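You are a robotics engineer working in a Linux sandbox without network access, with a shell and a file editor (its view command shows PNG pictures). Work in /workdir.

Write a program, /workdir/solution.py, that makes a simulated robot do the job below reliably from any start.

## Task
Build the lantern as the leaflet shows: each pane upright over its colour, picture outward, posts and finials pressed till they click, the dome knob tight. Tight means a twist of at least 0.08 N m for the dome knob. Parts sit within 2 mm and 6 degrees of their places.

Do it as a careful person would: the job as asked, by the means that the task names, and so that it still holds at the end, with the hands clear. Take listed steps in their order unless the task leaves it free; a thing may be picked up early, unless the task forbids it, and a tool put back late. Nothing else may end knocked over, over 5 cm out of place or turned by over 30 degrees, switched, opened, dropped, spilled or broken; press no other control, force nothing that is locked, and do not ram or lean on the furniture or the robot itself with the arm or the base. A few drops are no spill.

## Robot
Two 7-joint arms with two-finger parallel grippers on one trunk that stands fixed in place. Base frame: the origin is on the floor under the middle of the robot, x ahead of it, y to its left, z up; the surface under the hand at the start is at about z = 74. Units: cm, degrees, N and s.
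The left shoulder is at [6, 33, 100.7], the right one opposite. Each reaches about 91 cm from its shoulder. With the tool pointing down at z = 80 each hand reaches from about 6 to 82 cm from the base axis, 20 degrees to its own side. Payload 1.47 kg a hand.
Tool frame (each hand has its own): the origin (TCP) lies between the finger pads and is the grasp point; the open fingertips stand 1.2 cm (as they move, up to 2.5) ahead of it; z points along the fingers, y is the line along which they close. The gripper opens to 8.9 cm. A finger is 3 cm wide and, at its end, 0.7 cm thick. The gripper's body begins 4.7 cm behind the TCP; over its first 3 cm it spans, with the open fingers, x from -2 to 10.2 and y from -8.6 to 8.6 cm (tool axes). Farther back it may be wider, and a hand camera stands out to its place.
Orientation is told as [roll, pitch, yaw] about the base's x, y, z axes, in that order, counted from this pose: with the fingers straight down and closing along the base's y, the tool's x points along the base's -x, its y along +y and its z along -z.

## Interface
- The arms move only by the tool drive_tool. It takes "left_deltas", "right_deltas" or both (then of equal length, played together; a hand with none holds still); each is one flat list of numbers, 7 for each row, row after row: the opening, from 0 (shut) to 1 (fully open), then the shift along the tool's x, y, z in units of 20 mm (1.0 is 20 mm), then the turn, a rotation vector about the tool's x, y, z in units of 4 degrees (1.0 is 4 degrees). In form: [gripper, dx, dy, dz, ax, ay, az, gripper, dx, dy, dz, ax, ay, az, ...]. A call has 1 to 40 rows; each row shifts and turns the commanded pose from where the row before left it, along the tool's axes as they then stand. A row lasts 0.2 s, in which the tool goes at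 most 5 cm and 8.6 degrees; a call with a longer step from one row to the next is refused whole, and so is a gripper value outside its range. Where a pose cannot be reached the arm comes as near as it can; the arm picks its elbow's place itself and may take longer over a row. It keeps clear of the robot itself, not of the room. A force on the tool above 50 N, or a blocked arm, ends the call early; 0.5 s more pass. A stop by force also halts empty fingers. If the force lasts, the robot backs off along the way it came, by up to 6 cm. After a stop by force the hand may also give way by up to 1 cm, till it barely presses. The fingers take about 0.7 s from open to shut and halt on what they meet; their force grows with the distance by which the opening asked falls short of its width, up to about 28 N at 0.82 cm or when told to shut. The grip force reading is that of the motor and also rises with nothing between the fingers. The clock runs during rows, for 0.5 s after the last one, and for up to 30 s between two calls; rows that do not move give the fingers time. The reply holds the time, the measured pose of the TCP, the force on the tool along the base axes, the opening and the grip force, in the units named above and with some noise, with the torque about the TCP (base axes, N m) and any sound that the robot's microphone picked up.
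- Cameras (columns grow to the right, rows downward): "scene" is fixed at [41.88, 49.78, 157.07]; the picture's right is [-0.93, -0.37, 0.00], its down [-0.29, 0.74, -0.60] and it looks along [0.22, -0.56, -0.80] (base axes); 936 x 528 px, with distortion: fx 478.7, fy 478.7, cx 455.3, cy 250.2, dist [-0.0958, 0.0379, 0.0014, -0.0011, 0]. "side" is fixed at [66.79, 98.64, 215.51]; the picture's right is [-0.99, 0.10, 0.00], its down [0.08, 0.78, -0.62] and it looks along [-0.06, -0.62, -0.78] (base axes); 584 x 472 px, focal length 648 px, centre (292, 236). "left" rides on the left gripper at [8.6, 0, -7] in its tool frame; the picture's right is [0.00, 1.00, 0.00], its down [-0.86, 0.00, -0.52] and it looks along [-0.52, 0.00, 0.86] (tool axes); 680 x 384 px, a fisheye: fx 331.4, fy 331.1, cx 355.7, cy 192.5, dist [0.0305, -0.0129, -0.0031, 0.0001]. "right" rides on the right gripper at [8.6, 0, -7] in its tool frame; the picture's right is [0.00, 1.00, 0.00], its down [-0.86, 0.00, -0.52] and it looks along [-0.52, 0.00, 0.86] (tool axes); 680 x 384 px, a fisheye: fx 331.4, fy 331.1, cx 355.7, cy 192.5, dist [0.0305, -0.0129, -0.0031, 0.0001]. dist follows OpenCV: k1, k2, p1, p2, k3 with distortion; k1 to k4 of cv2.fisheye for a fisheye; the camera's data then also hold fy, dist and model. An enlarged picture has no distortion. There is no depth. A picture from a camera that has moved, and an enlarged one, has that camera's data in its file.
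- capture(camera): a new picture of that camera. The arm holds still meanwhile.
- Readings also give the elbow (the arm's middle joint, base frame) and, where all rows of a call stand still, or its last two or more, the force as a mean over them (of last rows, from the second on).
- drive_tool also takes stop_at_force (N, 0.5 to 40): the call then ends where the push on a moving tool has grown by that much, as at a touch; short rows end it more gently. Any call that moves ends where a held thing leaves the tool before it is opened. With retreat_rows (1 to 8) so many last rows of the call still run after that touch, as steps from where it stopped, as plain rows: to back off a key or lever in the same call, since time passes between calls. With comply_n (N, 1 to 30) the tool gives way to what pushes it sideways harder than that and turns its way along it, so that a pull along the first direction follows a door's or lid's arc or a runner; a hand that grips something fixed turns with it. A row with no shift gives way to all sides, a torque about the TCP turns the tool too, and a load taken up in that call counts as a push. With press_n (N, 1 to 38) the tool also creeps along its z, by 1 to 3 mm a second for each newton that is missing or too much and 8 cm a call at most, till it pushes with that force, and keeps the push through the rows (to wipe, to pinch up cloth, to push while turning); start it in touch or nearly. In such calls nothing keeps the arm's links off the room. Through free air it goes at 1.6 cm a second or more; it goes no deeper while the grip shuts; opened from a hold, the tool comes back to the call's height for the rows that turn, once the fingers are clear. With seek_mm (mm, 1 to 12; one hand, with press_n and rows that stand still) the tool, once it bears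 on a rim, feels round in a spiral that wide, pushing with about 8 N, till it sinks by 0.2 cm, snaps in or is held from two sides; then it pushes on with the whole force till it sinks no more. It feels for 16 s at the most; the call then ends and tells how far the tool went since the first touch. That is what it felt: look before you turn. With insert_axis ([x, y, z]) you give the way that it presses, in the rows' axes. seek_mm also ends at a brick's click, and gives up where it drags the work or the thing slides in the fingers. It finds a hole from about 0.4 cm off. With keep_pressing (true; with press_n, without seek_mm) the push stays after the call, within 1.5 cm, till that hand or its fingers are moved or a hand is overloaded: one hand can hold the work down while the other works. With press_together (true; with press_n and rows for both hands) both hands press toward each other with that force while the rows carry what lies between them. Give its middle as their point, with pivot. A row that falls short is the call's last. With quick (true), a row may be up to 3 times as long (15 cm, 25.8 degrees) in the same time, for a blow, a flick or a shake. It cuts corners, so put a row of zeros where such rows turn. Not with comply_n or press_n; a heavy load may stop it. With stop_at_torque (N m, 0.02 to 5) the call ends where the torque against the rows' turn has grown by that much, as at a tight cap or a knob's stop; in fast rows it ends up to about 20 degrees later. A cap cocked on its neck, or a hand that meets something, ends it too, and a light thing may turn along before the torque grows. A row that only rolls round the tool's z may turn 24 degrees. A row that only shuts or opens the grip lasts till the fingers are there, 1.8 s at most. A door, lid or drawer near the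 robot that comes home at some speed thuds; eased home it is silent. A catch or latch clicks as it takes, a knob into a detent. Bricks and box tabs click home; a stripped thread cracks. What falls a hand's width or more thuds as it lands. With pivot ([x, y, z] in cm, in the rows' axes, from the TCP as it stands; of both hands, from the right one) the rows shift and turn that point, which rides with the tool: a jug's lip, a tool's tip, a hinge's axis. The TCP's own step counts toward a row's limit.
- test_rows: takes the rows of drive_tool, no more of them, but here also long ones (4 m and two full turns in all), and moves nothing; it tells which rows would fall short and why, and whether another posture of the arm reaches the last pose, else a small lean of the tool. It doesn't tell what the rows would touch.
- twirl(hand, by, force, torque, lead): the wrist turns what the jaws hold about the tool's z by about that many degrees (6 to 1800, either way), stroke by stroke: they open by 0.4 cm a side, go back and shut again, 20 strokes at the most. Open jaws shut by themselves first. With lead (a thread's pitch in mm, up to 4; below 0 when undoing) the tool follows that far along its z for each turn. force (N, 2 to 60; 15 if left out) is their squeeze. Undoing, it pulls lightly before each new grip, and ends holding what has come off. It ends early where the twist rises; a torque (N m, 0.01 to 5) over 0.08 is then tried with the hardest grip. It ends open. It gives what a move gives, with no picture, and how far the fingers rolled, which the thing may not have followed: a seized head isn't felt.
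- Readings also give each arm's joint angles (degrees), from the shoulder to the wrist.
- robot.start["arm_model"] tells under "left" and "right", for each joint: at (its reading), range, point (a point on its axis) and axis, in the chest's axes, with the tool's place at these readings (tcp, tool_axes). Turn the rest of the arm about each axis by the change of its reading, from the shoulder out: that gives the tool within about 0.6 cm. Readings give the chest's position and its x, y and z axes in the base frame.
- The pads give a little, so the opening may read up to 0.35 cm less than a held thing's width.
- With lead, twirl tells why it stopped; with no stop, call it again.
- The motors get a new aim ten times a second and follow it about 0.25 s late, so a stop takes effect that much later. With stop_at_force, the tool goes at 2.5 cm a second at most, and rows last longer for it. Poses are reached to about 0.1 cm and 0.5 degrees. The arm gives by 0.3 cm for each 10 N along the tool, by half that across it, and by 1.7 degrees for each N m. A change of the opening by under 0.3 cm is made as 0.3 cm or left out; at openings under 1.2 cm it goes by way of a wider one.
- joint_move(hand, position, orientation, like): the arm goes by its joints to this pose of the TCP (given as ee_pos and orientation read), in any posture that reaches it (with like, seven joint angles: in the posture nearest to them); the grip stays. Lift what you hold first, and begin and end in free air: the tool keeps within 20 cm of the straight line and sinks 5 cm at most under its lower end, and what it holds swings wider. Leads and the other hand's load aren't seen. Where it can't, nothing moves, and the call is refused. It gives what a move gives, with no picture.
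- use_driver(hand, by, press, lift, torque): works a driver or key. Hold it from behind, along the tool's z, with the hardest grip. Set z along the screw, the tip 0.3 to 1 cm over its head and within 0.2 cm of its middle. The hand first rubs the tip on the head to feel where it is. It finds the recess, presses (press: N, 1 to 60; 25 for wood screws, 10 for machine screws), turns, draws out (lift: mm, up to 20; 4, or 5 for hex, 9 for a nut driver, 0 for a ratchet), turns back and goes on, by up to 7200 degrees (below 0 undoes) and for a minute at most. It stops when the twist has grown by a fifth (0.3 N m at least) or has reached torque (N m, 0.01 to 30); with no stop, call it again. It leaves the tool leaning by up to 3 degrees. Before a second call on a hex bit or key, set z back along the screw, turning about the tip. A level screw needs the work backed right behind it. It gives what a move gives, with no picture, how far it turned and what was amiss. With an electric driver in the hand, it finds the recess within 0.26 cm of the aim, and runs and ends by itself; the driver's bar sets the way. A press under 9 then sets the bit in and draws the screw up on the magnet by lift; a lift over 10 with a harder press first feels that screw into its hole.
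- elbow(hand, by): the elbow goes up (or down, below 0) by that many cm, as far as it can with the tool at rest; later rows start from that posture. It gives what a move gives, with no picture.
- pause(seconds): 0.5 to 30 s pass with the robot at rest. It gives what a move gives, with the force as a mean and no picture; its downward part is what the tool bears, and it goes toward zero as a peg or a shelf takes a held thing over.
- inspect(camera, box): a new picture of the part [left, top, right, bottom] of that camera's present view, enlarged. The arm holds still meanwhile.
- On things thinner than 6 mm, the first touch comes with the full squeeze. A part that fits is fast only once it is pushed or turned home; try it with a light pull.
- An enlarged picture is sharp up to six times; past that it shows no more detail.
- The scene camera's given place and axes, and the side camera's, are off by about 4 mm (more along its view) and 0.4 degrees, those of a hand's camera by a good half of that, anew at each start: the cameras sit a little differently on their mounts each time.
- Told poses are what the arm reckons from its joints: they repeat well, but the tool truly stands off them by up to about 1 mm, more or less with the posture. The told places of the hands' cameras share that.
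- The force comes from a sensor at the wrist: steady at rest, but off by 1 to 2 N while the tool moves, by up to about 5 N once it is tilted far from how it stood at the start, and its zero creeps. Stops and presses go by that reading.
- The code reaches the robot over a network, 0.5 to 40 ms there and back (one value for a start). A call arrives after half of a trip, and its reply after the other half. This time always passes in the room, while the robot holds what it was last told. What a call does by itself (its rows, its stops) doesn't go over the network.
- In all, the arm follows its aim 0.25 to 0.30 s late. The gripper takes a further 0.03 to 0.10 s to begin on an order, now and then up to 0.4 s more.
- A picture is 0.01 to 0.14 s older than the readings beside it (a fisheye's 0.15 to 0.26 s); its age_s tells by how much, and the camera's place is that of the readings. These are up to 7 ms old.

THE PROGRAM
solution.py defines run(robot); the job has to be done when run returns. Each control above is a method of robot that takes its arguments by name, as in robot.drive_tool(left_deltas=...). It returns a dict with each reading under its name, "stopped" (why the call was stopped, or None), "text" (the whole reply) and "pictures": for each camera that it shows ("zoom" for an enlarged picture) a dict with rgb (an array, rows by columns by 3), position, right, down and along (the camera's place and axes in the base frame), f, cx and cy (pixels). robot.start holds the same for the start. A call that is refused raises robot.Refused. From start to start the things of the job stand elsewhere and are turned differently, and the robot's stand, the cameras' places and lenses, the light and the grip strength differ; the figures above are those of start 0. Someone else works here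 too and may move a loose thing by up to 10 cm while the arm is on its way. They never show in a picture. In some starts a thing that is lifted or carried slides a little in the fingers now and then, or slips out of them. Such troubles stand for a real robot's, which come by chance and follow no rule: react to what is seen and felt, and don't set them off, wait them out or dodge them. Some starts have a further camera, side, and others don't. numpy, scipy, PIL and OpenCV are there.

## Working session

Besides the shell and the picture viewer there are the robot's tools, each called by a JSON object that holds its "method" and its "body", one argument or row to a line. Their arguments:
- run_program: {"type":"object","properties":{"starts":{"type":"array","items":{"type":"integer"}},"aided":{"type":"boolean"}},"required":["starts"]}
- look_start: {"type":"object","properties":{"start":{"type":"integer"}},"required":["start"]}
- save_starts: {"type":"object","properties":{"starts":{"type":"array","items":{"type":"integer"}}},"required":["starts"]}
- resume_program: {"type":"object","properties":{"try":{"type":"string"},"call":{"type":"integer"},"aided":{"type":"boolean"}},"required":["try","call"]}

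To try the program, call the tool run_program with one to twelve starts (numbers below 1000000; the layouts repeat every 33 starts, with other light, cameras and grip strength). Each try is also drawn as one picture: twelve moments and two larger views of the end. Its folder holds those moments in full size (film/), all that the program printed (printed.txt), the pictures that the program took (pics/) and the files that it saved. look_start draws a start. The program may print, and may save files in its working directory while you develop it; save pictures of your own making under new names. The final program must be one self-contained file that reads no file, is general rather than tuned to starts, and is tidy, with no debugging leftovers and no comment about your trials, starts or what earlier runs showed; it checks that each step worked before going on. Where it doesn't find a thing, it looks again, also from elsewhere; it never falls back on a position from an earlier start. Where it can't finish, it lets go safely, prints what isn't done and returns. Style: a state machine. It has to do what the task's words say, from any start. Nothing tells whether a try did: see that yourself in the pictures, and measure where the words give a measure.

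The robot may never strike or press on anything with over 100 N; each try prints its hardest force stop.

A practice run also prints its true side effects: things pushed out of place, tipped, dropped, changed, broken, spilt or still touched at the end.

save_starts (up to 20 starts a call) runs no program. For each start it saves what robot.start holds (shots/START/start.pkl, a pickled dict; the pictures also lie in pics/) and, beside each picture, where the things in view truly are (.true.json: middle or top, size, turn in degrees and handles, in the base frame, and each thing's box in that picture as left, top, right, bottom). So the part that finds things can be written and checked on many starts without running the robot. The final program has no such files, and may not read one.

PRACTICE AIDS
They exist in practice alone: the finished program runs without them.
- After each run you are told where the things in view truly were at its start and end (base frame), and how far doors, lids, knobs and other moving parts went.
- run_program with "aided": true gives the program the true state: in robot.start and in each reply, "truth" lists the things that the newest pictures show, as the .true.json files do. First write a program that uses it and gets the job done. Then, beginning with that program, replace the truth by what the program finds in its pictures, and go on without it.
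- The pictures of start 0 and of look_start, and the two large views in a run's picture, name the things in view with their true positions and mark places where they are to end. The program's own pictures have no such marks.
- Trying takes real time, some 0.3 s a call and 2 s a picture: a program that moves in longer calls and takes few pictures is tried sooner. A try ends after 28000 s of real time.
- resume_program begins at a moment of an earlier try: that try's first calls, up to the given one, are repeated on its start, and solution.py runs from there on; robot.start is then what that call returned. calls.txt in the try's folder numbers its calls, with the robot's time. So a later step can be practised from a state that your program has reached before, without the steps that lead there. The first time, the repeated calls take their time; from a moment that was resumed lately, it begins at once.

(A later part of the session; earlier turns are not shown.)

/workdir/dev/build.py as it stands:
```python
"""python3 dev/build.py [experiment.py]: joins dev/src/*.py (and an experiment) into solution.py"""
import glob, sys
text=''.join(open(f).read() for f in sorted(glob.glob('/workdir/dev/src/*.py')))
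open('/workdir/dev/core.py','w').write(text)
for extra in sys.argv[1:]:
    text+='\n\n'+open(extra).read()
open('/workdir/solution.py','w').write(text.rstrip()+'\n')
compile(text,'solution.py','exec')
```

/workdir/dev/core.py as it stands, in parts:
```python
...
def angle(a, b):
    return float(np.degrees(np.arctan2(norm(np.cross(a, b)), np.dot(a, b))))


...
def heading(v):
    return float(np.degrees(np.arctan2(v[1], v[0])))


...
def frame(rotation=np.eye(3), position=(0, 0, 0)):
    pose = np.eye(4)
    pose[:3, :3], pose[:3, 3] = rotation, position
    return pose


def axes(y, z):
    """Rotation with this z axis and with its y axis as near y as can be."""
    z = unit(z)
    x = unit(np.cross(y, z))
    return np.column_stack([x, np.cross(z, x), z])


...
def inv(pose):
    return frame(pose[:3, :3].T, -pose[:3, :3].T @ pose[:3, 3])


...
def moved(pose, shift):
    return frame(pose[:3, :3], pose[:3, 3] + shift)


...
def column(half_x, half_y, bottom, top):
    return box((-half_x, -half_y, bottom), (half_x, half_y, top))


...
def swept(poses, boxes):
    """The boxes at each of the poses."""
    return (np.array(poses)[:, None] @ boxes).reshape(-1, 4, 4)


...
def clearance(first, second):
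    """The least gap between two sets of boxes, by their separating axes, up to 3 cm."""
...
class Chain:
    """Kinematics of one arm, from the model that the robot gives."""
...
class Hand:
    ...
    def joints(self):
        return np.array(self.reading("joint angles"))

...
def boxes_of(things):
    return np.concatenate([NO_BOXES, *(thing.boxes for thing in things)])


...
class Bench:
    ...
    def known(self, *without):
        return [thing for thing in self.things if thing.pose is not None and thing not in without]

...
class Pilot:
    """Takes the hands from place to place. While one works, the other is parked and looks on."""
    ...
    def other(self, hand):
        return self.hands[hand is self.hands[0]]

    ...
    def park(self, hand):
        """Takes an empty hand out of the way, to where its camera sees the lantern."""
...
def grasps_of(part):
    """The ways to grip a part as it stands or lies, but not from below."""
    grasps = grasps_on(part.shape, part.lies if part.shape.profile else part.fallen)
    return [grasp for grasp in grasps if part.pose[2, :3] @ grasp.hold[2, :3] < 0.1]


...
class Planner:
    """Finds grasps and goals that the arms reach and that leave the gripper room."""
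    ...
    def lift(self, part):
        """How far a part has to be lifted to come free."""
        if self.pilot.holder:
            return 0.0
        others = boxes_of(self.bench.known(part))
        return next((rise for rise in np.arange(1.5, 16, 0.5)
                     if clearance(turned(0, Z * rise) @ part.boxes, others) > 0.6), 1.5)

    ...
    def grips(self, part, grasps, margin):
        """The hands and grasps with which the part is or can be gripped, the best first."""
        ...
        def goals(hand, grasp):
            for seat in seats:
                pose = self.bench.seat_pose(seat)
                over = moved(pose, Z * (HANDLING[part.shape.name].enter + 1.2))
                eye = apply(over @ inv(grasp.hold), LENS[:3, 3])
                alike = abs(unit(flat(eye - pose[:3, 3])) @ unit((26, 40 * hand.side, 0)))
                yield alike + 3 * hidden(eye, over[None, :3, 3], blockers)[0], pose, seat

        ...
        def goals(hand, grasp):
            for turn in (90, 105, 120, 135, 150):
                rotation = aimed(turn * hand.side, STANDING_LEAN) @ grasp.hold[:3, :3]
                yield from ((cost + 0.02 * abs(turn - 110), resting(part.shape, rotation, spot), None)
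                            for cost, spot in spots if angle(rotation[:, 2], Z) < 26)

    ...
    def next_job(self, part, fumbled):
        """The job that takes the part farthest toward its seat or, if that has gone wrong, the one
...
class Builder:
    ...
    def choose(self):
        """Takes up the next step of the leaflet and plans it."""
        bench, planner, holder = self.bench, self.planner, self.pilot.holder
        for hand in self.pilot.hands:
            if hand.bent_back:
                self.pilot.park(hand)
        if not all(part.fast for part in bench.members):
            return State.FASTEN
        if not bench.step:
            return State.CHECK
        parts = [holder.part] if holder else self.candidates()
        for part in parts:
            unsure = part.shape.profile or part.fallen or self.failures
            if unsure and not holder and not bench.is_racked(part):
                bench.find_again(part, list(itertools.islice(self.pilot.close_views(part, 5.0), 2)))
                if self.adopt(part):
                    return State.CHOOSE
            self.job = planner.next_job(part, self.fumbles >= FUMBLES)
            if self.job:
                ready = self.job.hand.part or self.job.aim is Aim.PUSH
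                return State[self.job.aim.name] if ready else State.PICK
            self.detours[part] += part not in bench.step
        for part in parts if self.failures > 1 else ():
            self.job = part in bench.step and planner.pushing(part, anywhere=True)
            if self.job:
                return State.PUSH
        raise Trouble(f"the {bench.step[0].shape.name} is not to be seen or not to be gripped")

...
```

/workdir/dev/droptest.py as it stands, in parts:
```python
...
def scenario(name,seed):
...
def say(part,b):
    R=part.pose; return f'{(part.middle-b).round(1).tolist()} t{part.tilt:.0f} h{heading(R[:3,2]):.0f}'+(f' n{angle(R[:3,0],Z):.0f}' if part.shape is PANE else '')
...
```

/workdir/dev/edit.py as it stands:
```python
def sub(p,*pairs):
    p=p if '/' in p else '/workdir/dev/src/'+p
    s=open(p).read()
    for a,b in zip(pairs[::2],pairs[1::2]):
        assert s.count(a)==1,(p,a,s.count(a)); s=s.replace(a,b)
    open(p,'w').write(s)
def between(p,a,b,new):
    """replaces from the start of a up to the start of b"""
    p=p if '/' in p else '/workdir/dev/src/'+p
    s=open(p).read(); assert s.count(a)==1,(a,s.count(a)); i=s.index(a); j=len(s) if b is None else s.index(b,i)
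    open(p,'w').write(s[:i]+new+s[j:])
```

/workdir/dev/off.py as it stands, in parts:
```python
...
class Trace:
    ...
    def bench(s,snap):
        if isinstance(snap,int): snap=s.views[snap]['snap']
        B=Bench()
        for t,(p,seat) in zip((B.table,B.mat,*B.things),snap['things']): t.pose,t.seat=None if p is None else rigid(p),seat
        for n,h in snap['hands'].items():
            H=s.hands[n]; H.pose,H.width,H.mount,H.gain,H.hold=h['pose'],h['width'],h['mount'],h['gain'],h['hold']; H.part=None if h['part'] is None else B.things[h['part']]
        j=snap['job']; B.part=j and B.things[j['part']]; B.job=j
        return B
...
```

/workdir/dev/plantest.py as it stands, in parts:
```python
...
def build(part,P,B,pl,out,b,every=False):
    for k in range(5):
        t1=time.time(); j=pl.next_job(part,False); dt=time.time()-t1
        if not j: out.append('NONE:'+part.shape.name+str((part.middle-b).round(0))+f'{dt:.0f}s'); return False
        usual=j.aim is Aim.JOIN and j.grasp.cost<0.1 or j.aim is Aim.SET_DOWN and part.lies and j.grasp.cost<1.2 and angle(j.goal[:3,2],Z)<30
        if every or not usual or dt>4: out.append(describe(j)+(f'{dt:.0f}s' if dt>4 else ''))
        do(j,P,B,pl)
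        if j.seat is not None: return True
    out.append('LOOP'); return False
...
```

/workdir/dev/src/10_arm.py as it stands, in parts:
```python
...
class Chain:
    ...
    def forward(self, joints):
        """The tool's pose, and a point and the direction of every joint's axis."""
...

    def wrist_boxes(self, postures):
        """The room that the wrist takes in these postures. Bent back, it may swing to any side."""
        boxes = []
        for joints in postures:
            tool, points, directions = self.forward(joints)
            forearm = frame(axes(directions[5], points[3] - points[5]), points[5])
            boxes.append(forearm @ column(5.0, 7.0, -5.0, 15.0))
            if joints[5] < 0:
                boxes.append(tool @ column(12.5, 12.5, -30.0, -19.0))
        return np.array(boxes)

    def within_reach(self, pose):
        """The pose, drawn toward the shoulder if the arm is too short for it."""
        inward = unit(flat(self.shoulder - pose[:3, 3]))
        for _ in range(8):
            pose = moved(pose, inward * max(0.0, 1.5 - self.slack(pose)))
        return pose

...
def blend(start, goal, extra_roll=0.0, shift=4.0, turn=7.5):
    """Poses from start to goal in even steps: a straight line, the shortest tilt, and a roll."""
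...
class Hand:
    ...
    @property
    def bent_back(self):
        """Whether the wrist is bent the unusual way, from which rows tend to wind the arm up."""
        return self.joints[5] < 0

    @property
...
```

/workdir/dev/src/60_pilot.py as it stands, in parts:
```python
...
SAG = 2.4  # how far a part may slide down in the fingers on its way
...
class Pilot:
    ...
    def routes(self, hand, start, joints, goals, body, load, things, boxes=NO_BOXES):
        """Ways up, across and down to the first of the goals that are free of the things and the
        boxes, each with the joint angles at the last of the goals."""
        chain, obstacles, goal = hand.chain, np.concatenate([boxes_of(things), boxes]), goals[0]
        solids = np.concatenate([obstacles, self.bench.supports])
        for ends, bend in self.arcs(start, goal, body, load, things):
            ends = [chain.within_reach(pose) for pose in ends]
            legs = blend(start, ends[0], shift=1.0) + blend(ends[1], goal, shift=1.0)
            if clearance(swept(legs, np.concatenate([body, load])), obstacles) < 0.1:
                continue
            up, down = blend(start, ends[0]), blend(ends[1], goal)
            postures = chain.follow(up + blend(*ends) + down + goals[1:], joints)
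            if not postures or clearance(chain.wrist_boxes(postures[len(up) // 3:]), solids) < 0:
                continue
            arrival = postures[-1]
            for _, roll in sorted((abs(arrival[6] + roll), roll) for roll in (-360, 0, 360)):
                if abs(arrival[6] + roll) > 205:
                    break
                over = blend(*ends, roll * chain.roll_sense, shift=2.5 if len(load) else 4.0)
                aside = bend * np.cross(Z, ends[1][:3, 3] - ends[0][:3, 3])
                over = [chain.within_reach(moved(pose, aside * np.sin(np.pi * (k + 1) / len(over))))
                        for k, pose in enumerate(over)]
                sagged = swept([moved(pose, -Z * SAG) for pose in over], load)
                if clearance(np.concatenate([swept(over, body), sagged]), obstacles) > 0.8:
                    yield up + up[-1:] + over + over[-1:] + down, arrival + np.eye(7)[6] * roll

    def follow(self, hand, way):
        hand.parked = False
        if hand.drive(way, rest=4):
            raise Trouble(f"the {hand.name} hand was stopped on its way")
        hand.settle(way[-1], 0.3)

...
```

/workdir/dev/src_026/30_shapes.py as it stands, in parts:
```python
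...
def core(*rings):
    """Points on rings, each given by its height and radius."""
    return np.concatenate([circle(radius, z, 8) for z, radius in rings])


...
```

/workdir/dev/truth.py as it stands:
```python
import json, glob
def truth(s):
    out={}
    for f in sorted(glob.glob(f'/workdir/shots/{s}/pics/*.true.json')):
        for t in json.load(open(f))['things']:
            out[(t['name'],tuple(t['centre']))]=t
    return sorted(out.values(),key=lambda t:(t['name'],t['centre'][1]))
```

```bash
cd /workdir; cat > /tmp/w1.py <<'EOF'
import sys; sys.path.insert(0,'/workdir/dev')
import core, numpy as np, runpy
W=core.Chain.wrist_boxes; LOG=[]
T=core.Pilot.travel
def wb(self,p):
    b=W(self,p); LOG.append((np.array(p)[:,5].round(0), b)); return b
core.Chain.wrist_boxes=wb
def tr(self,hand,goal,then):
    self.park(self.other(hand))
    n=len(LOG)
    try: return T(self,hand,goal,then)
    except core.Trouble:
        sol=np.concatenate([core.boxes_of(self.bench.known(hand.part)),self.bench.supports])
        print('start',hand.joints.round(0))
        for q,b in LOG[n-2:n+3]+LOG[-1:]: print(q, round(core.clearance(b,sol),2), [round(core.clearance(x[None],sol),1) for x in b])
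        raise
core.Pilot.travel=tr
sys.argv=['x']+sys.argv[1:]
runpy.run_path('/workdir/dev/plantest.py',run_name='__main__')
EOF
python3 /tmp/w1.py 1 13 14 18 2>&1 | cut -c1-300
```

```text
start [-15.  33.  53. 121. -38.  45. -57.]
[ 97.  98. 100. 102. 105. 103.  93.] 3.0 [3.0, 3.0, 3.0, 3.0, 3.0, 3.0, 3.0]
[94. 90. 87. 88. 90.] 3.0 [3.0, 3.0, 3.0, 3.0, 3.0]
[ 47.  23.  -1. -20. -27. -28.] -2.85 [3.0, 3.0, 3.0, 3.0, 3.0, 3.0, 2.2, 0.0, -2.0, -2.9]
[ 47.  23.  -1. -20. -27. -28.] -2.85 [3.0, 3.0, 3.0, 3.0, 3.0, 3.0, 2.2, 0.0, -2.0, -2.9]
[ 47.  23.  -1. -20. -27. -28.] -2.85 [3.0, 3.0, 3.0, 3.0, 3.0, 3.0, 2.2, 0.0, -2.0, -2.9]
[ 75.  54.  27.  -6. -32. -34. -28. -29.] -2.85 [3.0, 3.0, 3.0, 3.0, 3.0, 3.0, 3.0, 3.0, 3.0, 1.8, 0.0, -2.5, -2.9]
1 [64.  6.] 6s tests 29 swings 4 carries 11 h 9.8 [-11  -8]>sul[-10 -17] || J:post:R[20°/-90>20°/180 c2.4] J:post:R[20°/-90>20°/180 c2.4] press10 J:post:R[10°/-90>10°/180 c1.2] J:pane:L[10°/-90>10°/90 c1.2] J:roof:R[10°/157>10°/-120 c1.2] TROUBLE the left hand finds no way finial
start [-101.  -57.  144.   70.   34.   62.  -53.]
[ 88.  88.  89.  91.  94.  97. 101.  97.  87.] 3.0 [3.0, 3.0, 3.0, 3.0, 3.0, 3.0, 3.0, 3.0, 3.0]
[78. 60. 44. 33. 29.] 0.83 [3.0, 3.0, 3.0, 3.0, 0.8]
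[ 56.  29.  -1. -42. -56. -58.] -2.73 [3.0, 3.0, 3.0, 3.0, 3.0, 3.0, 1.8, 2.7, -2.7, -1.5]
[ 56.  29.  -1. -42. -56. -58.] -2.73 [3.0, 3.0, 3.0, 3.0, 3.0, 3.0, 1.8, 2.7, -2.7, -1.5]
[ 56.  29.  -1. -42. -56. -58.] -2.73 [3.0, 3.0, 3.0, 3.0, 3.0, 3.0, 1.8, 2.7, -2.7, -1.5]
[ 73.  45.  18.  -9. -31. -41. -46. -48.] -2.77 [3.0, 3.0, 3.0, 3.0, 3.0, 3.0, 3.0, 3.0, 3.0, 1.6, 2.7, -2.8, -1.5]
13 [64. -4.] 9s tests 40 swings 4 carries 15 h 8.9 [-10   3]>sur[-14   0] [-14 -35]>mvr[-13  -4] || J:post:R[10°/-90>10°/180 c1.2] press10 S:pane:L[0°/90>0°/-90 c0.0] J:pane:R[20°/-90>20°/-90 c2.4] J:pane:L[20°/90>20°/180 c2.4] J:fini:R[10°/150>10°/180 c1.2] press10 TROUBLE the left hand finds no wa
start [ 11.   8.  23. 142.  -6.  31. -96.]
[91. 85. 76. 66. 56. 48. 45.] 2.7 [3.0, 3.0, 3.0, 3.0, 3.0, 3.0, 2.7]
[91. 85. 76. 66. 56. 48. 45.] 2.7 [3.0, 3.0, 3.0, 3.0, 3.0, 3.0, 2.7]
[ 24.   6. -13. -32. -47. -55. -57.] -4.76 [3.0, 3.0, 3.0, 3.0, 3.0, 0.9, 3.0, -2.1, 1.2, -3.6, -2.9, -4.8]
[ 24.   6. -13. -32. -47. -55. -57.] -4.76 [3.0, 3.0, 3.0, 3.0, 3.0, 0.9, 3.0, -2.1, 1.2, -3.6, -2.9, -4.8]
[ 24.   6. -13. -32. -47. -55. -57.] -4.76 [3.0, 3.0, 3.0, 3.0, 3.0, 0.9, 3.0, -2.1, 1.2, -3.6, -2.9, -4.8]
[ 68.  51.  31.   6. -26. -45. -53. -55. -57.] -4.76 [3.0, 3.0, 3.0, 3.0, 3.0, 3.0, 3.0, 3.0, 3.0, 3.0, 0.9, -3.6, -3.5, -4.8]
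14 [54. 11.] 12s tests 43 swings 4 carries 17 h 9.5 [-21   3]>mvr[-13   1] [-17   6]>sur[-16   5] || J:post:R[10°/-90>10°/180 c1.2] S:fini:L[0°/-7>69°/-45 c1.4] TROUBLE the left hand finds no way finial
start [ 34.  29.  27. 113. -19.  42.  64.]
[ 28.   1. -38. -61. -66.] -2.28 [3.0, 3.0, 3.0, 3.0, 3.0, 3.0, -0.3, -2.3]
[62. 51. 24. -3. 11. 33. 50.] 3.0 [3.0, 3.0, 3.0, 3.0, 3.0, 3.0, 3.0, 3.0]
[ 36.  10. -26. -53. -65. -66.] -2.27 [3.0, 3.0, 3.0, 3.0, 3.0, 3.0, 3.0, 2.2, -0.8, -2.3]
[ 36.  10. -26. -53. -65. -66.] -2.27 [3.0, 3.0, 3.0, 3.0, 3.0, 3.0, 3.0, 2.2, -0.8, -2.3]
[ 36.  10. -26. -53. -65. -66.] -2.27 [3.0, 3.0, 3.0, 3.0, 3.0, 3.0, 3.0, 2.2, -0.8, -2.3]
[ 64.  41.  15. -13. -38. -55. -65. -66.] -2.27 [3.0, 3.0, 3.0, 3.0, 3.0, 3.0, 3.0, 3.0, 3.0, 3.0, 2.2, -0.2, -2.3]
18 [49. -4.] 6s tests 35 swings 0 carries 13 h 10.0 J:tea :R[39°/2>20°/30 c2.4] [-14   7]>sul[-12 -22] || TROUBLE the left hand finds no way finial
```

```bash
cd /workdir; cat > /tmp/e1.py <<'EOF'
import sys; sys.path.insert(0,'/workdir/dev')
from edit import *
between('10_arm.py','    def wrist_boxes','    def within_reach','''    def wrist_boxes(self, postures, doubt):
        """The room that the wrist takes on a way through these postures. From where it is straight,
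        to within the doubt in degrees, it may swing out to any side."""
        boxes, straightest = [], np.minimum.accumulate(np.array(postures)[:, 5])
        for joints, bend in zip(postures, straightest):
            tool, points, directions = self.forward(joints)
            forearm = frame(axes(directions[5], points[3] - points[5]), points[5])
            boxes.append(forearm @ column(5.0, 7.0, -5.0, 15.0))
            if bend < doubt:
                boxes.append(tool @ column(12.5, 12.5, -30.0, -19.0))
        return np.array(boxes)

''')
sub('60_pilot.py','''            if not postures or clearance(chain.wrist_boxes(postures[len(up) // 3:]), solids) < 0:
''','''            if not postures or clearance(chain.wrist_boxes(postures[len(up) // 3:], doubt),
                                         solids) < 0.1 * doubt:
''','''        solids = np.concatenate([obstacles, self.bench.supports])
''','''        solids, doubt = np.concatenate([obstacles, self.bench.supports]), 0 if hand.part else 8
''')
EOF
python3 /tmp/e1.py && python3 dev/build.py && (python3 dev/plantest.py $(seq 0 16) > /tmp/pt_a.txt 2>&1 & python3 dev/plantest.py $(seq 17 32) > /tmp/pt_b.txt 2>&1; wait); cat /tmp/pt_a.txt /tmp/pt_b.txt | awk '{printf "%s", $0; print ""}' | sed -E 's/ J:[a-z ]{4}:[LR]\[[^]]*\]//g; s/ press10//g' | cut -c1-260
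```

```text
0 [59.  1.] 9s tests 48 swings 12 carries 20 h 10.0 [-15  -1]>sul[-16 -10] [-9 -8]>sul[-14  -5] ||
1 [64.  6.] 6s tests 29 swings 4 carries 11 h 9.8 [-11  -8]>sul[-10 -17] || TROUBLE the left hand finds no way finial
2 [54. -4.] 13s tests 54 swings 8 carries 21 h 10.6 [-15 -16]>mvl[-14  -6] [10  3]>sul[-14 -25] || S:fini:R[10°/85>69°/75 c3.1]
3 [54.  1.] 11s tests 54 swings 12 carries 21 h 11.0 [-20 -16]>mvl[-11 -16] [-13  -8]>sul[-14 -20] [-11  -4]>sul[-16 -25] ||
4 [54. -4.] 30s tests 218 swings 16 carries 20 h 11.3 [-21 -11]>mvl[-3 16] ||17s S:fini:R[10°/-147>69°/75 c3.1]
5 [59.  6.] 12s tests 53 swings 4 carries 21 h 10.7 [-11  -2]>sul[-14 -25] [-10   4]>sul[-14 -20] [12 -5]>mvl[-13   1] || S:fini:R[0°/-91>69°/75 c1.4] S:fini:L[10°/-128>69°/-45 c2.8]
6 [64.  1.] 12s tests 47 swings 4 carries 21 h 10.2 [9 0]>sur[-14   2] [10 -5]>mvr[ -1 -15] ||
7 [64.  6.] 13s tests 56 swings 8 carries 21 h 11.6 [-22 -28]>mvr[ -6 -15] [ 3 -8]>sur[-14   5] ||
8 [49. -4.] 14s tests 52 swings 4 carries 22 h 10.7 [-17  -2]>sul[-16 -22] [-21 -18]>mvl[-14   1] [  4 -12]>mvr[ -1 -17] || S:fini:L[10°/-82>69°/-90 c3.1] S:fini:R[0°/-125>69°/75 c1.4]
9 [59.  1.] 15s tests 48 swings 4 carries 20 h 10.5 || S:dome:L[0°/56>69°/-75 c0.3]7s
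10 [49.  1.] 10s tests 55 swings 4 carries 20 h 10.7 [ -8 -10]>sul[-16 -22] [ -2 -12]>sul[-4 30] [  4 -12]>sur[-16 -30] ||
11 [59. -4.] 18s tests 46 swings 0 carries 21 h 10.2 [17  4]>mvl[-13   0] || S:fini:R[10°/11>69°/75 c2.8] S:fini:R[0°/10>69°/75 c1.4]
12 [59.  1.] 9s tests 50 swings 4 carries 20 h 11.4 [-19  -1]>sul[-10 -20] [-14  -9]>sul[-12 -15] [  6 -12]>sul[-14 -10] ||
13 [64. -4.] 9s tests 40 swings 4 carries 15 h 8.9 [-10   3]>sur[-14   0] [-14 -35]>mvr[-13  -4] || S:pane:L[0°/90>0°/-90 c0.0] TROUBLE the left hand finds no way finial
14 [54. 11.] 12s tests 43 swings 4 carries 17 h 9.5 [-21   3]>mvr[-13   1] [-17   6]>sur[-16   5] || S:fini:L[0°/-7>69°/-45 c1.4] TROUBLE the left hand finds no way finial
15 [64. -4.] 11s tests 51 swings 4 carries 22 h 9.9 [-9 -6]>sul[-12 -15] [11 -2]>mvl[-14   1] || S:pane:L[0°/90>0°/-90 c0.0] S:fini:R[0°/-90>69°/75 c1.4]
16 [54.  6.] 13s tests 53 swings 16 carries 21 h 11.4 [-11   0]>sul[-12 -22] [16 -6]>mvl[-13   0] ||
17 [64. -9.] 9s tests 48 swings 4 carries 21 h 9.7 [-15  -6]>sur[-16 -25] || S:pane:L[0°/90>0°/-90 c0.0] S:fini:R[0°/-33>69°/75 c1.4]
18 [49. -4.] 11s tests 48 swings 0 carries 20 h 12.2 [-14   7]>sul[-12 -22] ||
19 [64.  1.] 10s tests 46 swings 4 carries 20 h 9.8 [-9 -2]>sul[-12 -15] ||
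20 [54.  6.] 13s tests 52 swings 8 carries 21 h 9.9 [-19 -38]>mvl[ -9 -16] [ -1 -10]>sul[-2 28] || S:fini:L[0°/-127>69°/-90 c1.4]
21 [59. -9.] 11s tests 48 swings 4 carries 21 h 10.7 [-21   4]>mvr[-10 -15] [ -3 -15]>sur[-16 -23] [  1 -15]>sur[-16 -30] || S:fini:R[0°/-88>69°/75 c1.4]
22 [49.  1.] 23s tests 117 swings 16 carries 22 h 10.2 [-20  -6]>mvl[-13   2] [-13  -4]>sul[-14 -22] [ -7 -12]>sur[-16 -30] [-15 -36]>mvr[ -9 -16]8s || S:fini:R[0°/92>69°/90 c1.4]
23 [64. -9.] 12s tests 51 swings 8 carries 21 h 9.5 [-21 -24]>mvr[-14  -1] [ 9 -8]>sur[-4 22] [13  2]>sur[-14 -15] || S:pane:L[0°/90>0°/-90 c0.0] S:fini:R[0°/89>69°/60 c1.4]
24 [59. -4.] 8s tests 46 swings 4 carries 20 h 10.4 [-10  -9]>sul[-14 -10] ||
25 [59. -4.] 10s tests 53 swings 12 carries 21 h 10.3 [-19  -3]>mvr[-13  -1] [-10 -13]>sur[  2 -30] [11 10]>sul[-4 30] ||
26 [64.  1.] 9s tests 47 swings 4 carries 20 h 9.4 [-12  -3]>sur[-14 -25] ||
27 [49. -4.] 15s tests 50 swings 0 carries 22 h 11.1 [-17  -7]>sul[ -8 -15] [-12 -36]>mvl[-13   0] [13  4]>mvr[-13   6] [-14   0]>sur[-12 -28] || S:fini:L[0°/119>69°/-45 c1.4] S:fini:L[0°/-92>69°/-45 c1.4]
28 [59. -4.] 9s tests 48 swings 4 carries 20 h 10.7 [-13   6]>sur[-16   2] [-10  -2]>sul[-10 -17] ||
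29 [64. -4.] 10s tests 45 swings 0 carries 20 h 10.3 [-10  -7]>sur[-16  -5] || S:pane:L[0°/90>0°/-90 c0.0] S:fini:R[10°/-79>69°/60 c3.1]
30 [59.  6.] 11s tests 51 swings 4 carries 20 h 11.6 [-9 -8]>sul[-12 -20] ||
31 [59. -9.] 12s tests 50 swings 4 carries 21 h 10.6 [10 -9]>mvr[-13   0]3s || S:fini:R[0°/-102>69°/75 c1.4]
32 [59. -4.] 12s tests 48 swings 0 carries 22 h 10.0 [-20 -11]>mvl[-14   4] [11 -6]>mvr[ -9 -14] || S:fini:R[10°/36>69°/75 c3.1] S:fini:R[10°/-106>69°/75 c2.8]
```

```bash
cd /workdir; cat > /tmp/w1.py <<'EOF'
import sys; sys.path.insert(0,'/workdir/dev')
import core, numpy as np, runpy
W=core.Chain.wrist_boxes; LOG=[]; LAST=[]
T=core.Pilot.travel; R=core.Planner.rehearse
def wb(self,p,d):
    b=W(self,p,d); LOG.append((np.array(p).round(0), b)); return b
core.Chain.wrist_boxes=wb
def re(self,job):
    r=R(self,job)
    if r: LAST[:]=LOG[-4:]
    return r
core.Planner.rehearse=re
def tr(self,hand,goal,then):
    self.park(self.other(hand))
    n=len(LOG)
    try: return T(self,hand,goal,then)
    except core.Trouble:
        sol=np.concatenate([core.boxes_of(self.bench.known(hand.part)),self.bench.supports])
        print('start',hand.joints.round(0))
        for q,b in LAST+LOG[n:n+1]+LOG[-1:]: print(q[:,5], round(core.clearance(b,sol),2), q[0],q[-1])
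        raise
core.Pilot.travel=tr
runpy.run_path('/workdir/dev/plantest.py',run_name='__main__')
EOF
python3 /tmp/w1.py 1 13 14 2>&1 | cut -c1-200
```

```text
start [-15.  33.  53. 121. -38.  45. -57.]
[79. 74. 81. 89.] 3.0 [ 80.  45. -79.  84.  55.  79. 122.] [ 127.   39. -146.  121.   46.   89.   99.]
[83. 75.] 3.0 [-14. -42.   3. 131.  26.  83. 109.] [-14. -30.  10. 124.  28.  75. 114.]
[ 97.  98. 100. 102. 105. 103.  93.] 3.0 [-77. -42.  42. 120.  49.  97.  98.] [-74. -92.  87. 116.  90.  93. 229.]
[94. 90. 87. 88. 90.] 3.0 [ -74.  -88.   84.  119.   92.   94. -128.] [ -83.  -71.  115.  130.  156.   90. -124.]
[ 47.  23.  -1. -20. -27. -28.] -2.85 [-17.  31.  56. 121. -35.  47. -59.] [-26.  79.  53. 127. -39. -28. -52.]
[ 75.  54.  27.  -6. -32. -34. -28. -29.] -2.85 [-71.  29. 130. 125. -23.  75. -51.] [-24.  76.  51. 126. -44. -29. -45.]
1 [64.  6.] 5s tests 29 swings 4 carries 11 h 9.8 [-11  -8]>sul[-10 -17] || J:post:R[20°/-90>20°/180 c2.4] J:post:R[20°/-90>20°/180 c2.4] press10 J:post:R[10°/-90>10°/180 c1.2] J:pane:L[10°/-90>10°/90
start [-101.  -57.  144.   70.   34.   62.  -53.]
[114. 101.  86.  69.  50.  41.  29.] -0.8 [-79. -86.  60.  71.  96. 114. -59.] [ -70. -137.   74.   86.  131.   29.    8.]
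[123. 110.  97.  82.  65.  54.  44.  32.] -0.99 [-74. -81.  58.  69.  93. 123. -59.] [ -72. -141.   70.   87.  132.   32.   11.]
[ 88.  88.  89.  91.  94.  97. 101.  97.  87.] 3.0 [-53. -40.  35. 122.  46.  88. 106.] [-85. -85.  96.  67.  84.  87. 294.]
[78. 60. 44. 33. 29.] 0.83 [-76. -83.  93.  81.  87.  78. -64.] [ -63. -104.  103.   97.  171.   29.  -73.]
[ 56.  29.  -1. -42. -56. -58.] -2.73 [-97. -52. 142.  78.  34.  56. -51.] [-147.  -70.  214.   99.   14.  -58.  -38.]
[ 73.  45.  18.  -9. -31. -41. -46. -48.] -2.77 [-76. -28. 132.  82.  20.  73. -34.] [-94. -72. 139. 103.   7. -48.  40.]
13 [64. -4.] 8s tests 40 swings 4 carries 15 h 8.9 [-10   3]>sur[-14   0] [-14 -35]>mvr[-13  -4] || J:post:R[10°/-90>10°/180 c1.2] press10 S:pane:L[0°/90>0°/-90 c0.0] J:pane:R[20°/-90>20°/-90 c2.4] J:
start [ 11.   8.  23. 142.  -6.  31. -96.]
[89. 82. 74. 64. 54. 47. 45.] 2.82 [ -63.  -82.   84.  134.   80.   89. -152.] [-72. -90. 110. 110. 176.  45. -96.]
[91. 85. 76. 66. 56. 48. 45.] 2.7 [ -63.  -81.   80.  133.   77.   91. -152.] [-72. -91. 109. 110. 176.  45. -95.]
[91. 85. 76. 66. 56. 48. 45.] 2.7 [ -63.  -81.   80.  133.   77.   91. -152.] [-72. -91. 109. 110. 176.  45. -95.]
[91. 85. 76. 66. 56. 48. 45.] 2.7 [ -63.  -81.   80.  133.   77.   91. -152.] [-72. -91. 109. 110. 176.  45. -95.]
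[ 24.   6. -13. -32. -47. -55. -57.] -4.76 [ 12.   6.  23. 142.  -2.  24. -87.] [ 14.  67.  36. 110.  -1. -57. -35.]
[ 68.  51.  31.   6. -26. -45. -53. -55. -57.] -4.76 [ 15. -40.  28. 142.  20.  68. -91.] [ 28.  61.  17. 110.  -3. -57. -16.]
14 [54. 11.] 12s tests 43 swings 4 carries 17 h 9.5 [-21   3]>mvr[-13   1] [-17   6]>sur[-16   5] || J:post:R[10°/-90>10°/180 c1.2] S:fini:L[0°/-7>69°/-45 c1.4] TROUBLE the left hand finds no way fini
```

```bash
cd /workdir; cat > /tmp/e1.py <<'EOF'
import sys; sys.path.insert(0,'/workdir/dev')
from edit import *
between('60_pilot.py','            postures = chain.follow(up + blend','    def follow(self, hand, way)','''            postures = chain.follow(up + blend(*ends) + down, joints)
            rolled = postures[-1][6] if postures else np.inf
            for _, roll in sorted((abs(rolled + roll), roll) for roll in (-360, 0, 360)):
                if abs(rolled + roll) > 205:
                    break
                over = blend(*ends, roll * chain.roll_sense, shift=2.5 if len(load) else 4.0)
                aside = bend * np.cross(Z, ends[1][:3, 3] - ends[0][:3, 3])
                over = [chain.within_reach(moved(pose, aside * np.sin(np.pi * (k + 1) / len(over))))
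                        for k, pose in enumerate(over)]
                sagged = swept([moved(pose, -Z * SAG) for pose in over], load)
                if clearance(np.concatenate([swept(over, body), sagged]), obstacles) < 0.8:
                    continue
                postures = chain.follow(up + over + down + goals[1:], joints)[len(up) // 3:]
                if postures and clearance(chain.wrist_boxes(postures, doubt), solids) > 0.1 * doubt:
                    yield up + up[-1:] + over + over[-1:] + down, postures[-1]

''')
EOF
python3 /tmp/e1.py && python3 dev/build.py && (python3 dev/plantest.py $(seq 0 16) > /tmp/pt_a.txt 2>&1 & python3 dev/plantest.py $(seq 17 32) > /tmp/pt_b.txt 2>&1; wait); cat /tmp/pt_a.txt /tmp/pt_b.txt | awk '{printf "%s", $0; print ""}' | sed -E 's/ J:[a-z ]{4}:[LR]\[[^]]*\]//g; s/ press10//g; s/h ([0-9.]+) .*\|\|/h \1/' | cut -c1-200
```

```text
0 [59.  1.] 9s tests 48 swings 12 carries 20 h 10.0
1 [64.  6.] 10s tests 48 swings 4 carries 20 h 12.0
2 [54. -4.] 11s tests 52 swings 12 carries 21 h 11.5 S:fini:R[10°/85>69°/75 c3.1]
3 [54.  1.] 11s tests 53 swings 12 carries 21 h 11.0
4 [54. -4.] 12s tests 51 swings 12 carries 20 h 11.4 S:fini:R[10°/-147>69°/75 c3.1]
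5 [59.  6.] 12s tests 55 swings 8 carries 21 h 11.1 S:fini:R[0°/-91>69°/75 c1.4] S:fini:L[10°/-128>69°/-45 c2.8]
6 [64.  1.] 11s tests 47 swings 4 carries 21 h 10.1
7 [64.  6.] 13s tests 58 swings 8 carries 21 h 11.3
8 [49. -4.] 43s tests 351 swings 8 carries 22 h 10.5 S:fini:L[10°/-65>69°/-90 c3.1] S:fini:R[0°/98>69°/75 c0.9]5s
9 [59.  1.] 19s tests 46 swings 4 carries 20 h 10.6 S:dome:L[0°/56>69°/-75 c0.3]11s
10 [49.  1.] 10s tests 54 swings 4 carries 20 h 10.7
11 [59. -4.] 20s tests 46 swings 0 carries 21 h 10.1 S:fini:R[10°/11>69°/75 c2.8] S:fini:R[0°/10>69°/75 c1.4] S:dome:R[10°/-15>69°/75 c1.1]6s
12 [59.  1.] 10s tests 54 swings 4 carries 20 h 11.4
13 [64. -4.] 14s tests 54 swings 8 carries 22 h 10.3 S:pane:L[0°/90>0°/-90 c0.0]
14 [54. 11.] 21s tests 56 swings 4 carries 21 h 10.4 S:fini:L[0°/-7>69°/-45 c1.4]5s S:fini:R[0°/-134>69°/75 c0.9]6s
15 [64. -4.] 11s tests 51 swings 4 carries 22 h 9.9 S:pane:L[0°/90>0°/-90 c0.0] S:fini:R[0°/-90>69°/75 c1.4]
16 [54.  6.] 13s tests 51 swings 16 carries 21 h 11.4
17 [64. -9.] 8s tests 48 swings 4 carries 21 h 9.7 S:pane:L[0°/90>0°/-90 c0.0] S:fini:R[0°/-33>69°/75 c1.4]
18 [49. -4.] 11s tests 50 swings 0 carries 20 h 12.2
19 [64.  1.] 11s tests 58 swings 0 carries 20 h 10.3
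20 [54.  6.] 11s tests 52 swings 8 carries 21 h 9.8
21 [59. -9.] 11s tests 48 swings 4 carries 21 h 10.7 S:fini:R[0°/-88>69°/75 c1.4]
22 [49.  1.] 20s tests 121 swings 16 carries 22 h 10.0 S:fini:R[0°/92>69°/90 c1.4]
23 [64. -9.] 10s tests 51 swings 8 carries 21 h 9.5 S:pane:L[0°/90>0°/-90 c0.0] S:fini:R[0°/89>69°/60 c1.4]
24 [59. -4.] 9s tests 54 swings 4 carries 20 h 10.4
25 [59. -4.] 12s tests 56 swings 12 carries 21 h 10.5
26 [64.  1.] 9s tests 46 swings 4 carries 20 h 9.4
27 [49. -4.] 93s tests 663 swings 16 carries 23 h 10.0 S:fini:L[10°/119>69°/-45 c3.1]4s69s S:fini:L[0°/-92>69°/-45 c1.4]
28 [59. -4.] 9s tests 48 swings 4 carries 20 h 10.7
29 [64. -4.] 7s tests 45 swings 0 carries 20 h 9.9 S:pane:L[0°/90>0°/-90 c0.0] S:fini:R[10°/-79>69°/60 c3.1]
30 [59.  6.] 10s tests 50 swings 4 carries 20 h 11.6
31 [59. -9.] 12s tests 49 swings 4 carries 21 h 10.6 S:fini:R[0°/-102>69°/75 c1.4]
32 [59. -4.] 12s tests 48 swings 0 carries 22 h 10.0 S:fini:R[10°/36>69°/75 c3.1] S:fini:R[10°/-106>69°/75 c2.8]
```

```bash
cd /workdir; cat > /tmp/w2.py <<'EOF'
import sys; sys.path.insert(0,'/workdir/dev')
import core, numpy as np, runpy
R=core.Planner.rehearse; n=[0]
def re(self,job):
    r=R(self,job)
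    if not r:
        n[0]+=1
        if n[0]%12==1:
            t=job.part.pose@core.inv(job.grasp.hold); g=job.tool(0)
            print(n[0],job.hand.name,job.aim.name,job.part.shape.name,job.hand.joints.round(0),t[:3,3].round(0),round(core.angle(t[:3,2],-core.Z)),round(core.heading(t[:3,0])),g[:3,3].round(0),round(core.angle(g[:3,2],-core.Z)),round(core.heading(g[:3,0])),len(job.way))
    return r
core.Planner.rehearse=re
runpy.run_path('/workdir/dev/plantest.py',run_name='__main__')
EOF
(python3 /tmp/w2.py 27 > /tmp/a1 2>&1 & python3 /tmp/w2.py 8 22 > /tmp/a2 2>&1; wait); cut -c1-200 /tmp/a1 /tmp/a2
```

```text
1 left SET_DOWN finial [  27.   17.   20.  121.  -37.   34. -106.] [ 33. -10.  77.] 0 31 [ 39. -20.  77.] 69 -75 41
13 left JOIN finial [  76.   28.   -6.  129. -148.   48. -190.] [ 37. -24.  78.] 0 -120 [54.  1. 90.] 0 180 54
25 left JOIN finial [  76.   28.   -6.  129. -148.   48. -190.] [ 37. -24.  78.] 0 60 [54.  1. 90.] 0 180 77
37 left JOIN finial [  76.   28.   -6.  129. -148.   48. -190.] [ 37. -23.  78.] 10 -60 [54.  1. 90.] 10 -90 61
49 left JOIN finial [  76.   28.   -6.  129. -148.   48. -190.] [ 37. -24.  78.] 0 120 [54.  1. 90.] 0 -180 38
61 left JOIN finial [  76.   28.   -6.  129. -148.   48. -190.] [ 37. -23.  78.] 20 150 [53.  0. 91.] 20 -150 41
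27 [49. -4.] 90s tests 663 swings 16 carries 23 h 10.0 J:tea :L[20°/60>20°/180 c2.4] [-17  -7]>sul[ -8 -15]4s [-12 -36]>mvr[-13  -1] [13  4]>mvr[-13   6] [-14   0]>mvr[-13  -5] || S:fini:L[10°/119>69°
1 left SET_DOWN finial [  92.   31.  -17.  126. -140.   45. -189.] [ 27. -22.  77.] 0 -172 [35. -5. 77.] 0 -172 45
13 left SET_DOWN finial [  92.   31.  -17.  126. -140.   45. -189.] [ 27. -23.  77.] 0 23 [34. -3. 77.] 0 -37 70
25 left SET_DOWN finial [  92.   31.  -17.  126. -140.   45. -189.] [ 28. -22.  77.] 10 -82 [35. -4. 78.] 10 -142 56
8 [49. -4.] 41s tests 351 swings 8 carries 22 h 10.5 J:tea :L[10°/-120>10°/-30 c1.2] [-17  -2]>sul[-16 -22] [-21 -18]NONE23s [  4 -12]>mvr[-14   1] [-21 -18]>mvl[-1 14] || J:roof:R[10°/-12>10°/180 c1.
37 right SET_DOWN finial [ -6.  29. -35. 137.  54.  93. 185.] [ 34. -36.  77.] 45 134 [ 45. -14.  78.] 45 -46 19
22 [49.  1.] 19s tests 121 swings 16 carries 22 h 10.0 [-20  -6]>mvl[-13   2] [-13  -4]>sul[-14 -22] [ -7 -12]>sur[-16 -30] [-15 -36]>mvr[ -9 -16]8s || S:fini:R[0°/92>69°/90 c1.4] J:fini:L[10°/60>10°/
```

```bash
cd /workdir; cat > /tmp/e1.py <<'EOF'
import sys; sys.path.insert(0,'/workdir/dev')
from edit import *
sub('10_arm.py','''    def bent_back(self):
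        """Whether the wrist is bent the unusual way, from which rows tend to wind the arm up."""
        return self.joints[5] < 0
''','''    def wound_up(self):
        """Whether the wrist is bent back or a joint before it is near the end of its twist."""
        return self.joints[5] < 0 or np.abs(self.joints[:5:2]).max() > 160
''')
sub('70_builder.py','hand.bent_back','hand.wound_up')
sub('/workdir/dev/plantest.py','''    for k in range(5):
        t1=time.time(); j=pl.next_job(part,False)''','''    for k in range(5):
        for h in P.hands:
            if h.wound_up: P.park(h)
        t1=time.time(); j=pl.next_job(part,False)''')
EOF
python3 /tmp/e1.py; grep -rn bent_back dev/*.py dev/exp/*.py | grep -v core.py | cut -c1-120; python3 dev/build.py; cat /tmp/dt.sh /tmp/ds.sh; cat dev/droptest.py | cut -c1-220; ls -t /tmp/dt_* | head -20
```

```text
#!/bin/bash
# dt.sh NAME count
cd /workdir; export OMP_NUM_THREADS=1 OPENBLAS_NUM_THREADS=1; h=$(($2/2))
python3 dev/droptest.py $1 0 $h > /tmp/d_$1_1.txt 2>&1 & python3 dev/droptest.py $1 $h $h > /tmp/d_$1_2.txt 2>&1; wait
cat /tmp/d_$1_1.txt /tmp/d_$1_2.txt > /tmp/d_$1.txt
#!/bin/bash
echo $1 $(grep -c ^ok /tmp/d_$1.txt) of $(grep -c "^ok\|^BAD" /tmp/d_$1.txt); grep "${2:-BAD}" /tmp/d_$1.txt | sed 's/\[[0-9]*°[^]]*\]//g' | cut -c1-${3:-230}; grep -A8 Traceback /tmp/d_$1.txt
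"""offline: droptest.py PARTNAME first count : drop a part on its way, then plan its recovery"""
import sys,copy,os,warnings; warnings.simplefilter("ignore"); sys.path.insert(0,'/workdir/dev')
from plantest import *
from phys import drop
def world(B,part): return boxes_of([B.table,B.mat,*B.known(part)])
def scenario(name,seed):
    rng=np.random.default_rng(seed); n=int(rng.integers(33)); F,link,B,P,pl,b=setup(n)
    order=[p for s in B.steps for p in sorted(s,key=lambda p:norm(flat(p.middle)))]; cands=[p for p in order if p.shape.name==name]; part=cands[rng.integers(len(cands))]
    cache=f'/tmp/drops/{name}{seed}.pkl'; os.makedirs('/tmp/drops',exist_ok=True)
    if os.path.exists(cache):
        for t,(p,s) in zip(B.things,pickle.load(open(cache,'rb'))): t.pose,t.seat=p,s
        return n,F,B,P,pl,b,part
    for p in order[:order.index(part)]: p.seat=B.free_seats(p)[0][0]; p.pose=B.seat_pose(p.seat)
    if order.index(part)>0:
        for p in B.finials+[B.knob]:
            if p.seat is None and (pl.hemmed_in(p,p) or p is part and p.lies): p.pose=turned(0,sorted(B.free_spots(p),key=lambda s:s[0])[rng.integers(4)][1])
    for k in range(4):
        j=pl.next_job(part,False)
        if j is None or j.aim is Aim.JOIN: break
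        do(j,P,B,pl)
    if j is None: return None
    ways=[]; f=P.follow; P.follow=lambda h,w:(h.part and ways.append([x@h.hold for x in w]),f(h,w)); do(j,P,B,pl); P.follow=f; part.seat=None
    way=ways[-1]; k=min(len(way)-1,int(rng.uniform(0,1.25)*len(way))); v=(way[min(k+1,len(way)-1)]-way[k])[:3,3]*5
    part.pose=drop(part.shape,nudged(way[k],(0,0,0,*rng.normal(size=3)*2)),world(B,part),rng,v); B.tidy(part)
    pickle.dump([(t.pose,t.seat) for t in B.things],open(cache,'wb'))
    return scenario(name,seed)
def say(part,b):
    R=part.pose; return f'{(part.middle-b).round(1).tolist()} t{part.tilt:.0f} h{heading(R[:3,2]):.0f}'+(f' n{angle(R[:3,0],Z):.0f}' if part.shape is PANE else '')
def recover(B,P,pl,b,part,rng):
    out=[]; me=type('X',(),dict(bench=B,planner=pl,detours=collections.Counter())); fails=1
    for k in range(20):
        t1=time.time(); pl.doubt=0.5*fails; me.failures=fails; j=None
        for c in [P.holder.part] if P.holder else Builder.candidates(me):
            if c.shape is part.shape and c is not part and c in B.step and c.shape is not PANE: continue
            j=pl.next_job(c,False)
            if j: break
            me.detours[c]+=c not in B.step
        if not j and fails>1: j=pl.pushing(part,True)
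        dt=time.time()-t1
        if not j:
            out.append(f'NONE {dt:.0f}s'); fails+=1
            if fails>8 or dt>60: return out,False
            continue
        if j.aim is Aim.PUSH and j.part.shape is PANE and norm((j.grasp.hold@[0,0,4.95,1])[:2])<3.5:
            for w in blend(j.part.pose,j.goal,shift=0.25):
                if clearance(resting(PANE,settled(w),flat(apply(w,PANE.middle))+Z*74.8)@PANE.boxes,boxes_of(B.known(j.part)))>0: j.goal=w; out.append('top'); break
        if me.detours[j.part]>=DETOURS: fails+=1
        out.append(describe(j)+(f'{dt:.0f}s' if dt>4 else '')); do(j,P,B,pl); me.detours[j.part]+=1
        if j.seat is not None:
            if j.part is part: return out,True
            continue
        if j.aim is not Aim.OFFER and (j.part.fallen or j.part.shape is POST or j.aim is Aim.PUSH):
            j.part.pose=drop(j.part.shape,j.part.pose,world(B,j.part),rng,spinup=0.1); B.tidy(j.part); out.append(say(j.part,b))
    return out+['LOOP'],False
if __name__=='__main__':
    name=sys.argv[1].replace('_',' '); good=0; seeds=range(int(sys.argv[2]),int(sys.argv[2])+int(sys.argv[3])) if ',' not in sys.argv[2] else [int(x) for x in sys.argv[2].split(',') if x]
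    for seed in seeds:
        s=scenario(name,seed)
        if not s: print(seed,'no scenario'); continue
        n,F,B,P,pl,b,part=s; first=say(part,b)
        try: out,ok=recover(B,P,pl,b,part,np.random.default_rng(seed)) if part.middle[2]>70 else (['FLOOR'],False)
        except Trouble as e: out,ok=[f'TROUBLE {e}'],False
        good+=ok; print('ok ' if ok else 'BAD',name,seed,f'L{n}',b[:2].astype(int),f'm{len(B.members)-ok}',first,'|',' '.join(out),flush=True)
    print(good,'of',len(seeds))ls: cannot access '/tmp/dt_*': No such file or directory
```

```bash
cd /workdir; for n in finial pane post knob dome_knob tea_light roof lantern_roof; do [ -f /tmp/d_$n.txt ] && echo -n "old: " && /tmp/ds.sh $n zzz; done; ls /tmp/d_*.txt | head -30; mkdir -p /tmp/old; cp /tmp/d_*.txt /tmp/old/; time /tmp/dt.sh finial 40; /tmp/ds.sh finial
```

```text
old: finial 50 of 50
old: pane 95 of 100
old: post 59 of 60
old: dome_knob 20 of 20
old: tea_light 24 of 24
old: roof 24 of 24
/tmp/d_dome_knob.txt
/tmp/d_dome_knob_1.txt
/tmp/d_dome_knob_2.txt
/tmp/d_finial.txt
/tmp/d_finial_1.txt
/tmp/d_finial_2.txt
/tmp/d_pane.txt
/tmp/d_pane_1.txt
/tmp/d_pane_2.txt
/tmp/d_post.txt
/tmp/d_post_1.txt
/tmp/d_post_2.txt
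/tmp/d_roof.txt
/tmp/d_roof_1.txt
/tmp/d_roof_2.txt
/tmp/d_tea_light.txt
/tmp/d_tea_light_1.txt
/tmp/d_tea_light_2.txt
finial 37 of 40
BAD finial 21 L9 [59  1] m14 [-6.4, -23.7, 2.4] t0 h-39 | S:dome:R NONE 2s NONE 4s NONE 4s NONE 5s NONE 5s NONE 5s NONE 6s NONE 5s
BAD finial 28 L21 [59 -9] m14 [-5.9, -31.8, 2.2] t86 h134 | NONE 11s NONE 11s NONE 11s NONE 12s NONE 11s NONE 11s NONE 11s NONE 12s
BAD finial 38 L8 [49 -4] m12 [-9.1, -34.6, 2.4] t68 h119 | NONE 10s NONE 10s NONE 10s NONE 11s NONE 11s NONE 12s NONE 13s NONE 12s
real	5m43.764s
user	6m59.156s
sys	0m1.321s
```

```bash
cd /workdir; grep -E "finial (21|28|38) " /tmp/old/d_finial.txt | cut -c1-330; cat > /tmp/w3.py <<'EOF'
import sys; sys.path.insert(0,'/workdir/dev')
import core, numpy as np, runpy, collections
R=core.Planner.rehearse; n=[0]; W=core.Chain.wrist_boxes; LOG=[]
def wb(self,p,d):
    b=W(self,p,d); LOG.append((np.array(p).round(0), b)); return b
core.Chain.wrist_boxes=wb
def re(self,job):
    LOG.clear(); r=R(self,job)
    if not r:
        n[0]+=1
        if n[0]<5:
            t=job.part.pose@core.inv(job.grasp.hold); g=job.tool(0)
            sol=np.concatenate([core.boxes_of(self.bench.known(job.part)),self.bench.supports])
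            print(n[0],job.hand.name,job.aim.name,job.part.shape.name,job.hand.joints.round(0),t[:3,3].round(0),round(core.angle(t[:3,2],-core.Z)),round(core.heading(t[:3,0])),g[:3,3].round(0),round(core.angle(g[:3,2],-core.Z)),round(core.heading(g[:3,0])),len(job.way),[(int(q[:,5].min()),round(core.clearance(b,sol),1)) for q,b in LOG[:4]],flush=True)
        if n[0]==5: sys.exit()
    return r
core.Planner.rehearse=re
runpy.run_path('/workdir/dev/droptest.py',run_name='__main__')
EOF
for s in 21 28 38; do timeout 100 python3 /tmp/w3.py finial $s, 2>&1 | cut -c1-260; done
```

```text
ok  finial 21 L9 [59  1] m14 [-6.4, -23.7, 2.4] t0 h-39 | J:fini:R[10°/0>10°/150 c1.9]
ok  finial 28 L21 [59 -9] m14 [-5.9, -31.8, 2.2] t86 h134 | D:fini:R[15°/-30>15°/-30 c0.8]10s [-13.5, -29.3, 0.8] t86 h137 S:fini:R[4°/137>69°/90 c2.7] J:fini:R[0°/-90>0°/35 c0.0]
ok  finial 38 L8 [49 -4] m12 [-9.1, -34.6, 2.4] t68 h119 | NONE 9s D:fini:R[15°/30>15°/30 c0.8]9s [-12.1, -34.1, 2.2] t86 h118 S:fini:R[30°/31>30°/-92 c5.9]8s [0.4, -15.0, 0.9] t86 h-1 S:fini:R[4°/-1>69°/90 c2.7] J:fini:R[20°/-0>20°/18 c2.4]
BAD finial 21 L9 [59  1] m14 [-6.4, -23.7, 2.4] t0 h-39 | S:dome:R[10°/56>69°/90 c3.2] NONE 2s NONE 5s NONE 4s NONE 5s NONE 5s NONE 6s NONE 6s NONE 6s
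0 of 1
BAD finial 28 L21 [59 -9] m14 [-5.9, -31.8, 2.2] t86 h134 | NONE 12s NONE 12s NONE 12s NONE 12s NONE 12s NONE 12s NONE 13s NONE 12s
0 of 1
BAD finial 38 L8 [49 -4] m12 [-9.1, -34.6, 2.4] t68 h119 | NONE 11s NONE 11s NONE 12s NONE 11s NONE 11s NONE 11s NONE 11s NONE 11s
0 of 1
```

```bash
cd /workdir; cat > /tmp/w4.py <<'EOF'
import sys; sys.path.insert(0,'/workdir/dev')
from droptest import *
for seed in (21,28,38):
    n,F,B,P,pl,b,part=scenario('finial',seed)
    print(seed,say(part,b),[(t.shape.name,say(t,b),round(clearance(t.boxes,part.boxes),2)) for t in B.known(part) if clearance(t.boxes,part.boxes)<2.9])
    g=grasps_of(part); print(len(g),[len(list(itertools.islice(pl.grips(part,g,m),5))) for m in (0.8,0.25)], pl.lift(part))
EOF
python3 /tmp/w4.py
```

```text
21 [-6.4, -23.7, 2.4] t0 h-39 [('roof', '[-2.0, -26.2, 1.1] t0 h0', -0.0)]
156 [0, 0] 2.5
28 [-5.9, -31.8, 2.2] t86 h134 [('roof', '[-3.6, -28.5, 1.1] t0 h0', -0.21)]
1584 [0, 0] 2.5
38 [-9.1, -34.6, 2.4] t68 h119 [('roof', '[-6.8, -30.8, 1.1] t0 h0', -0.44)]
1584 [0, 0] 2.0
```

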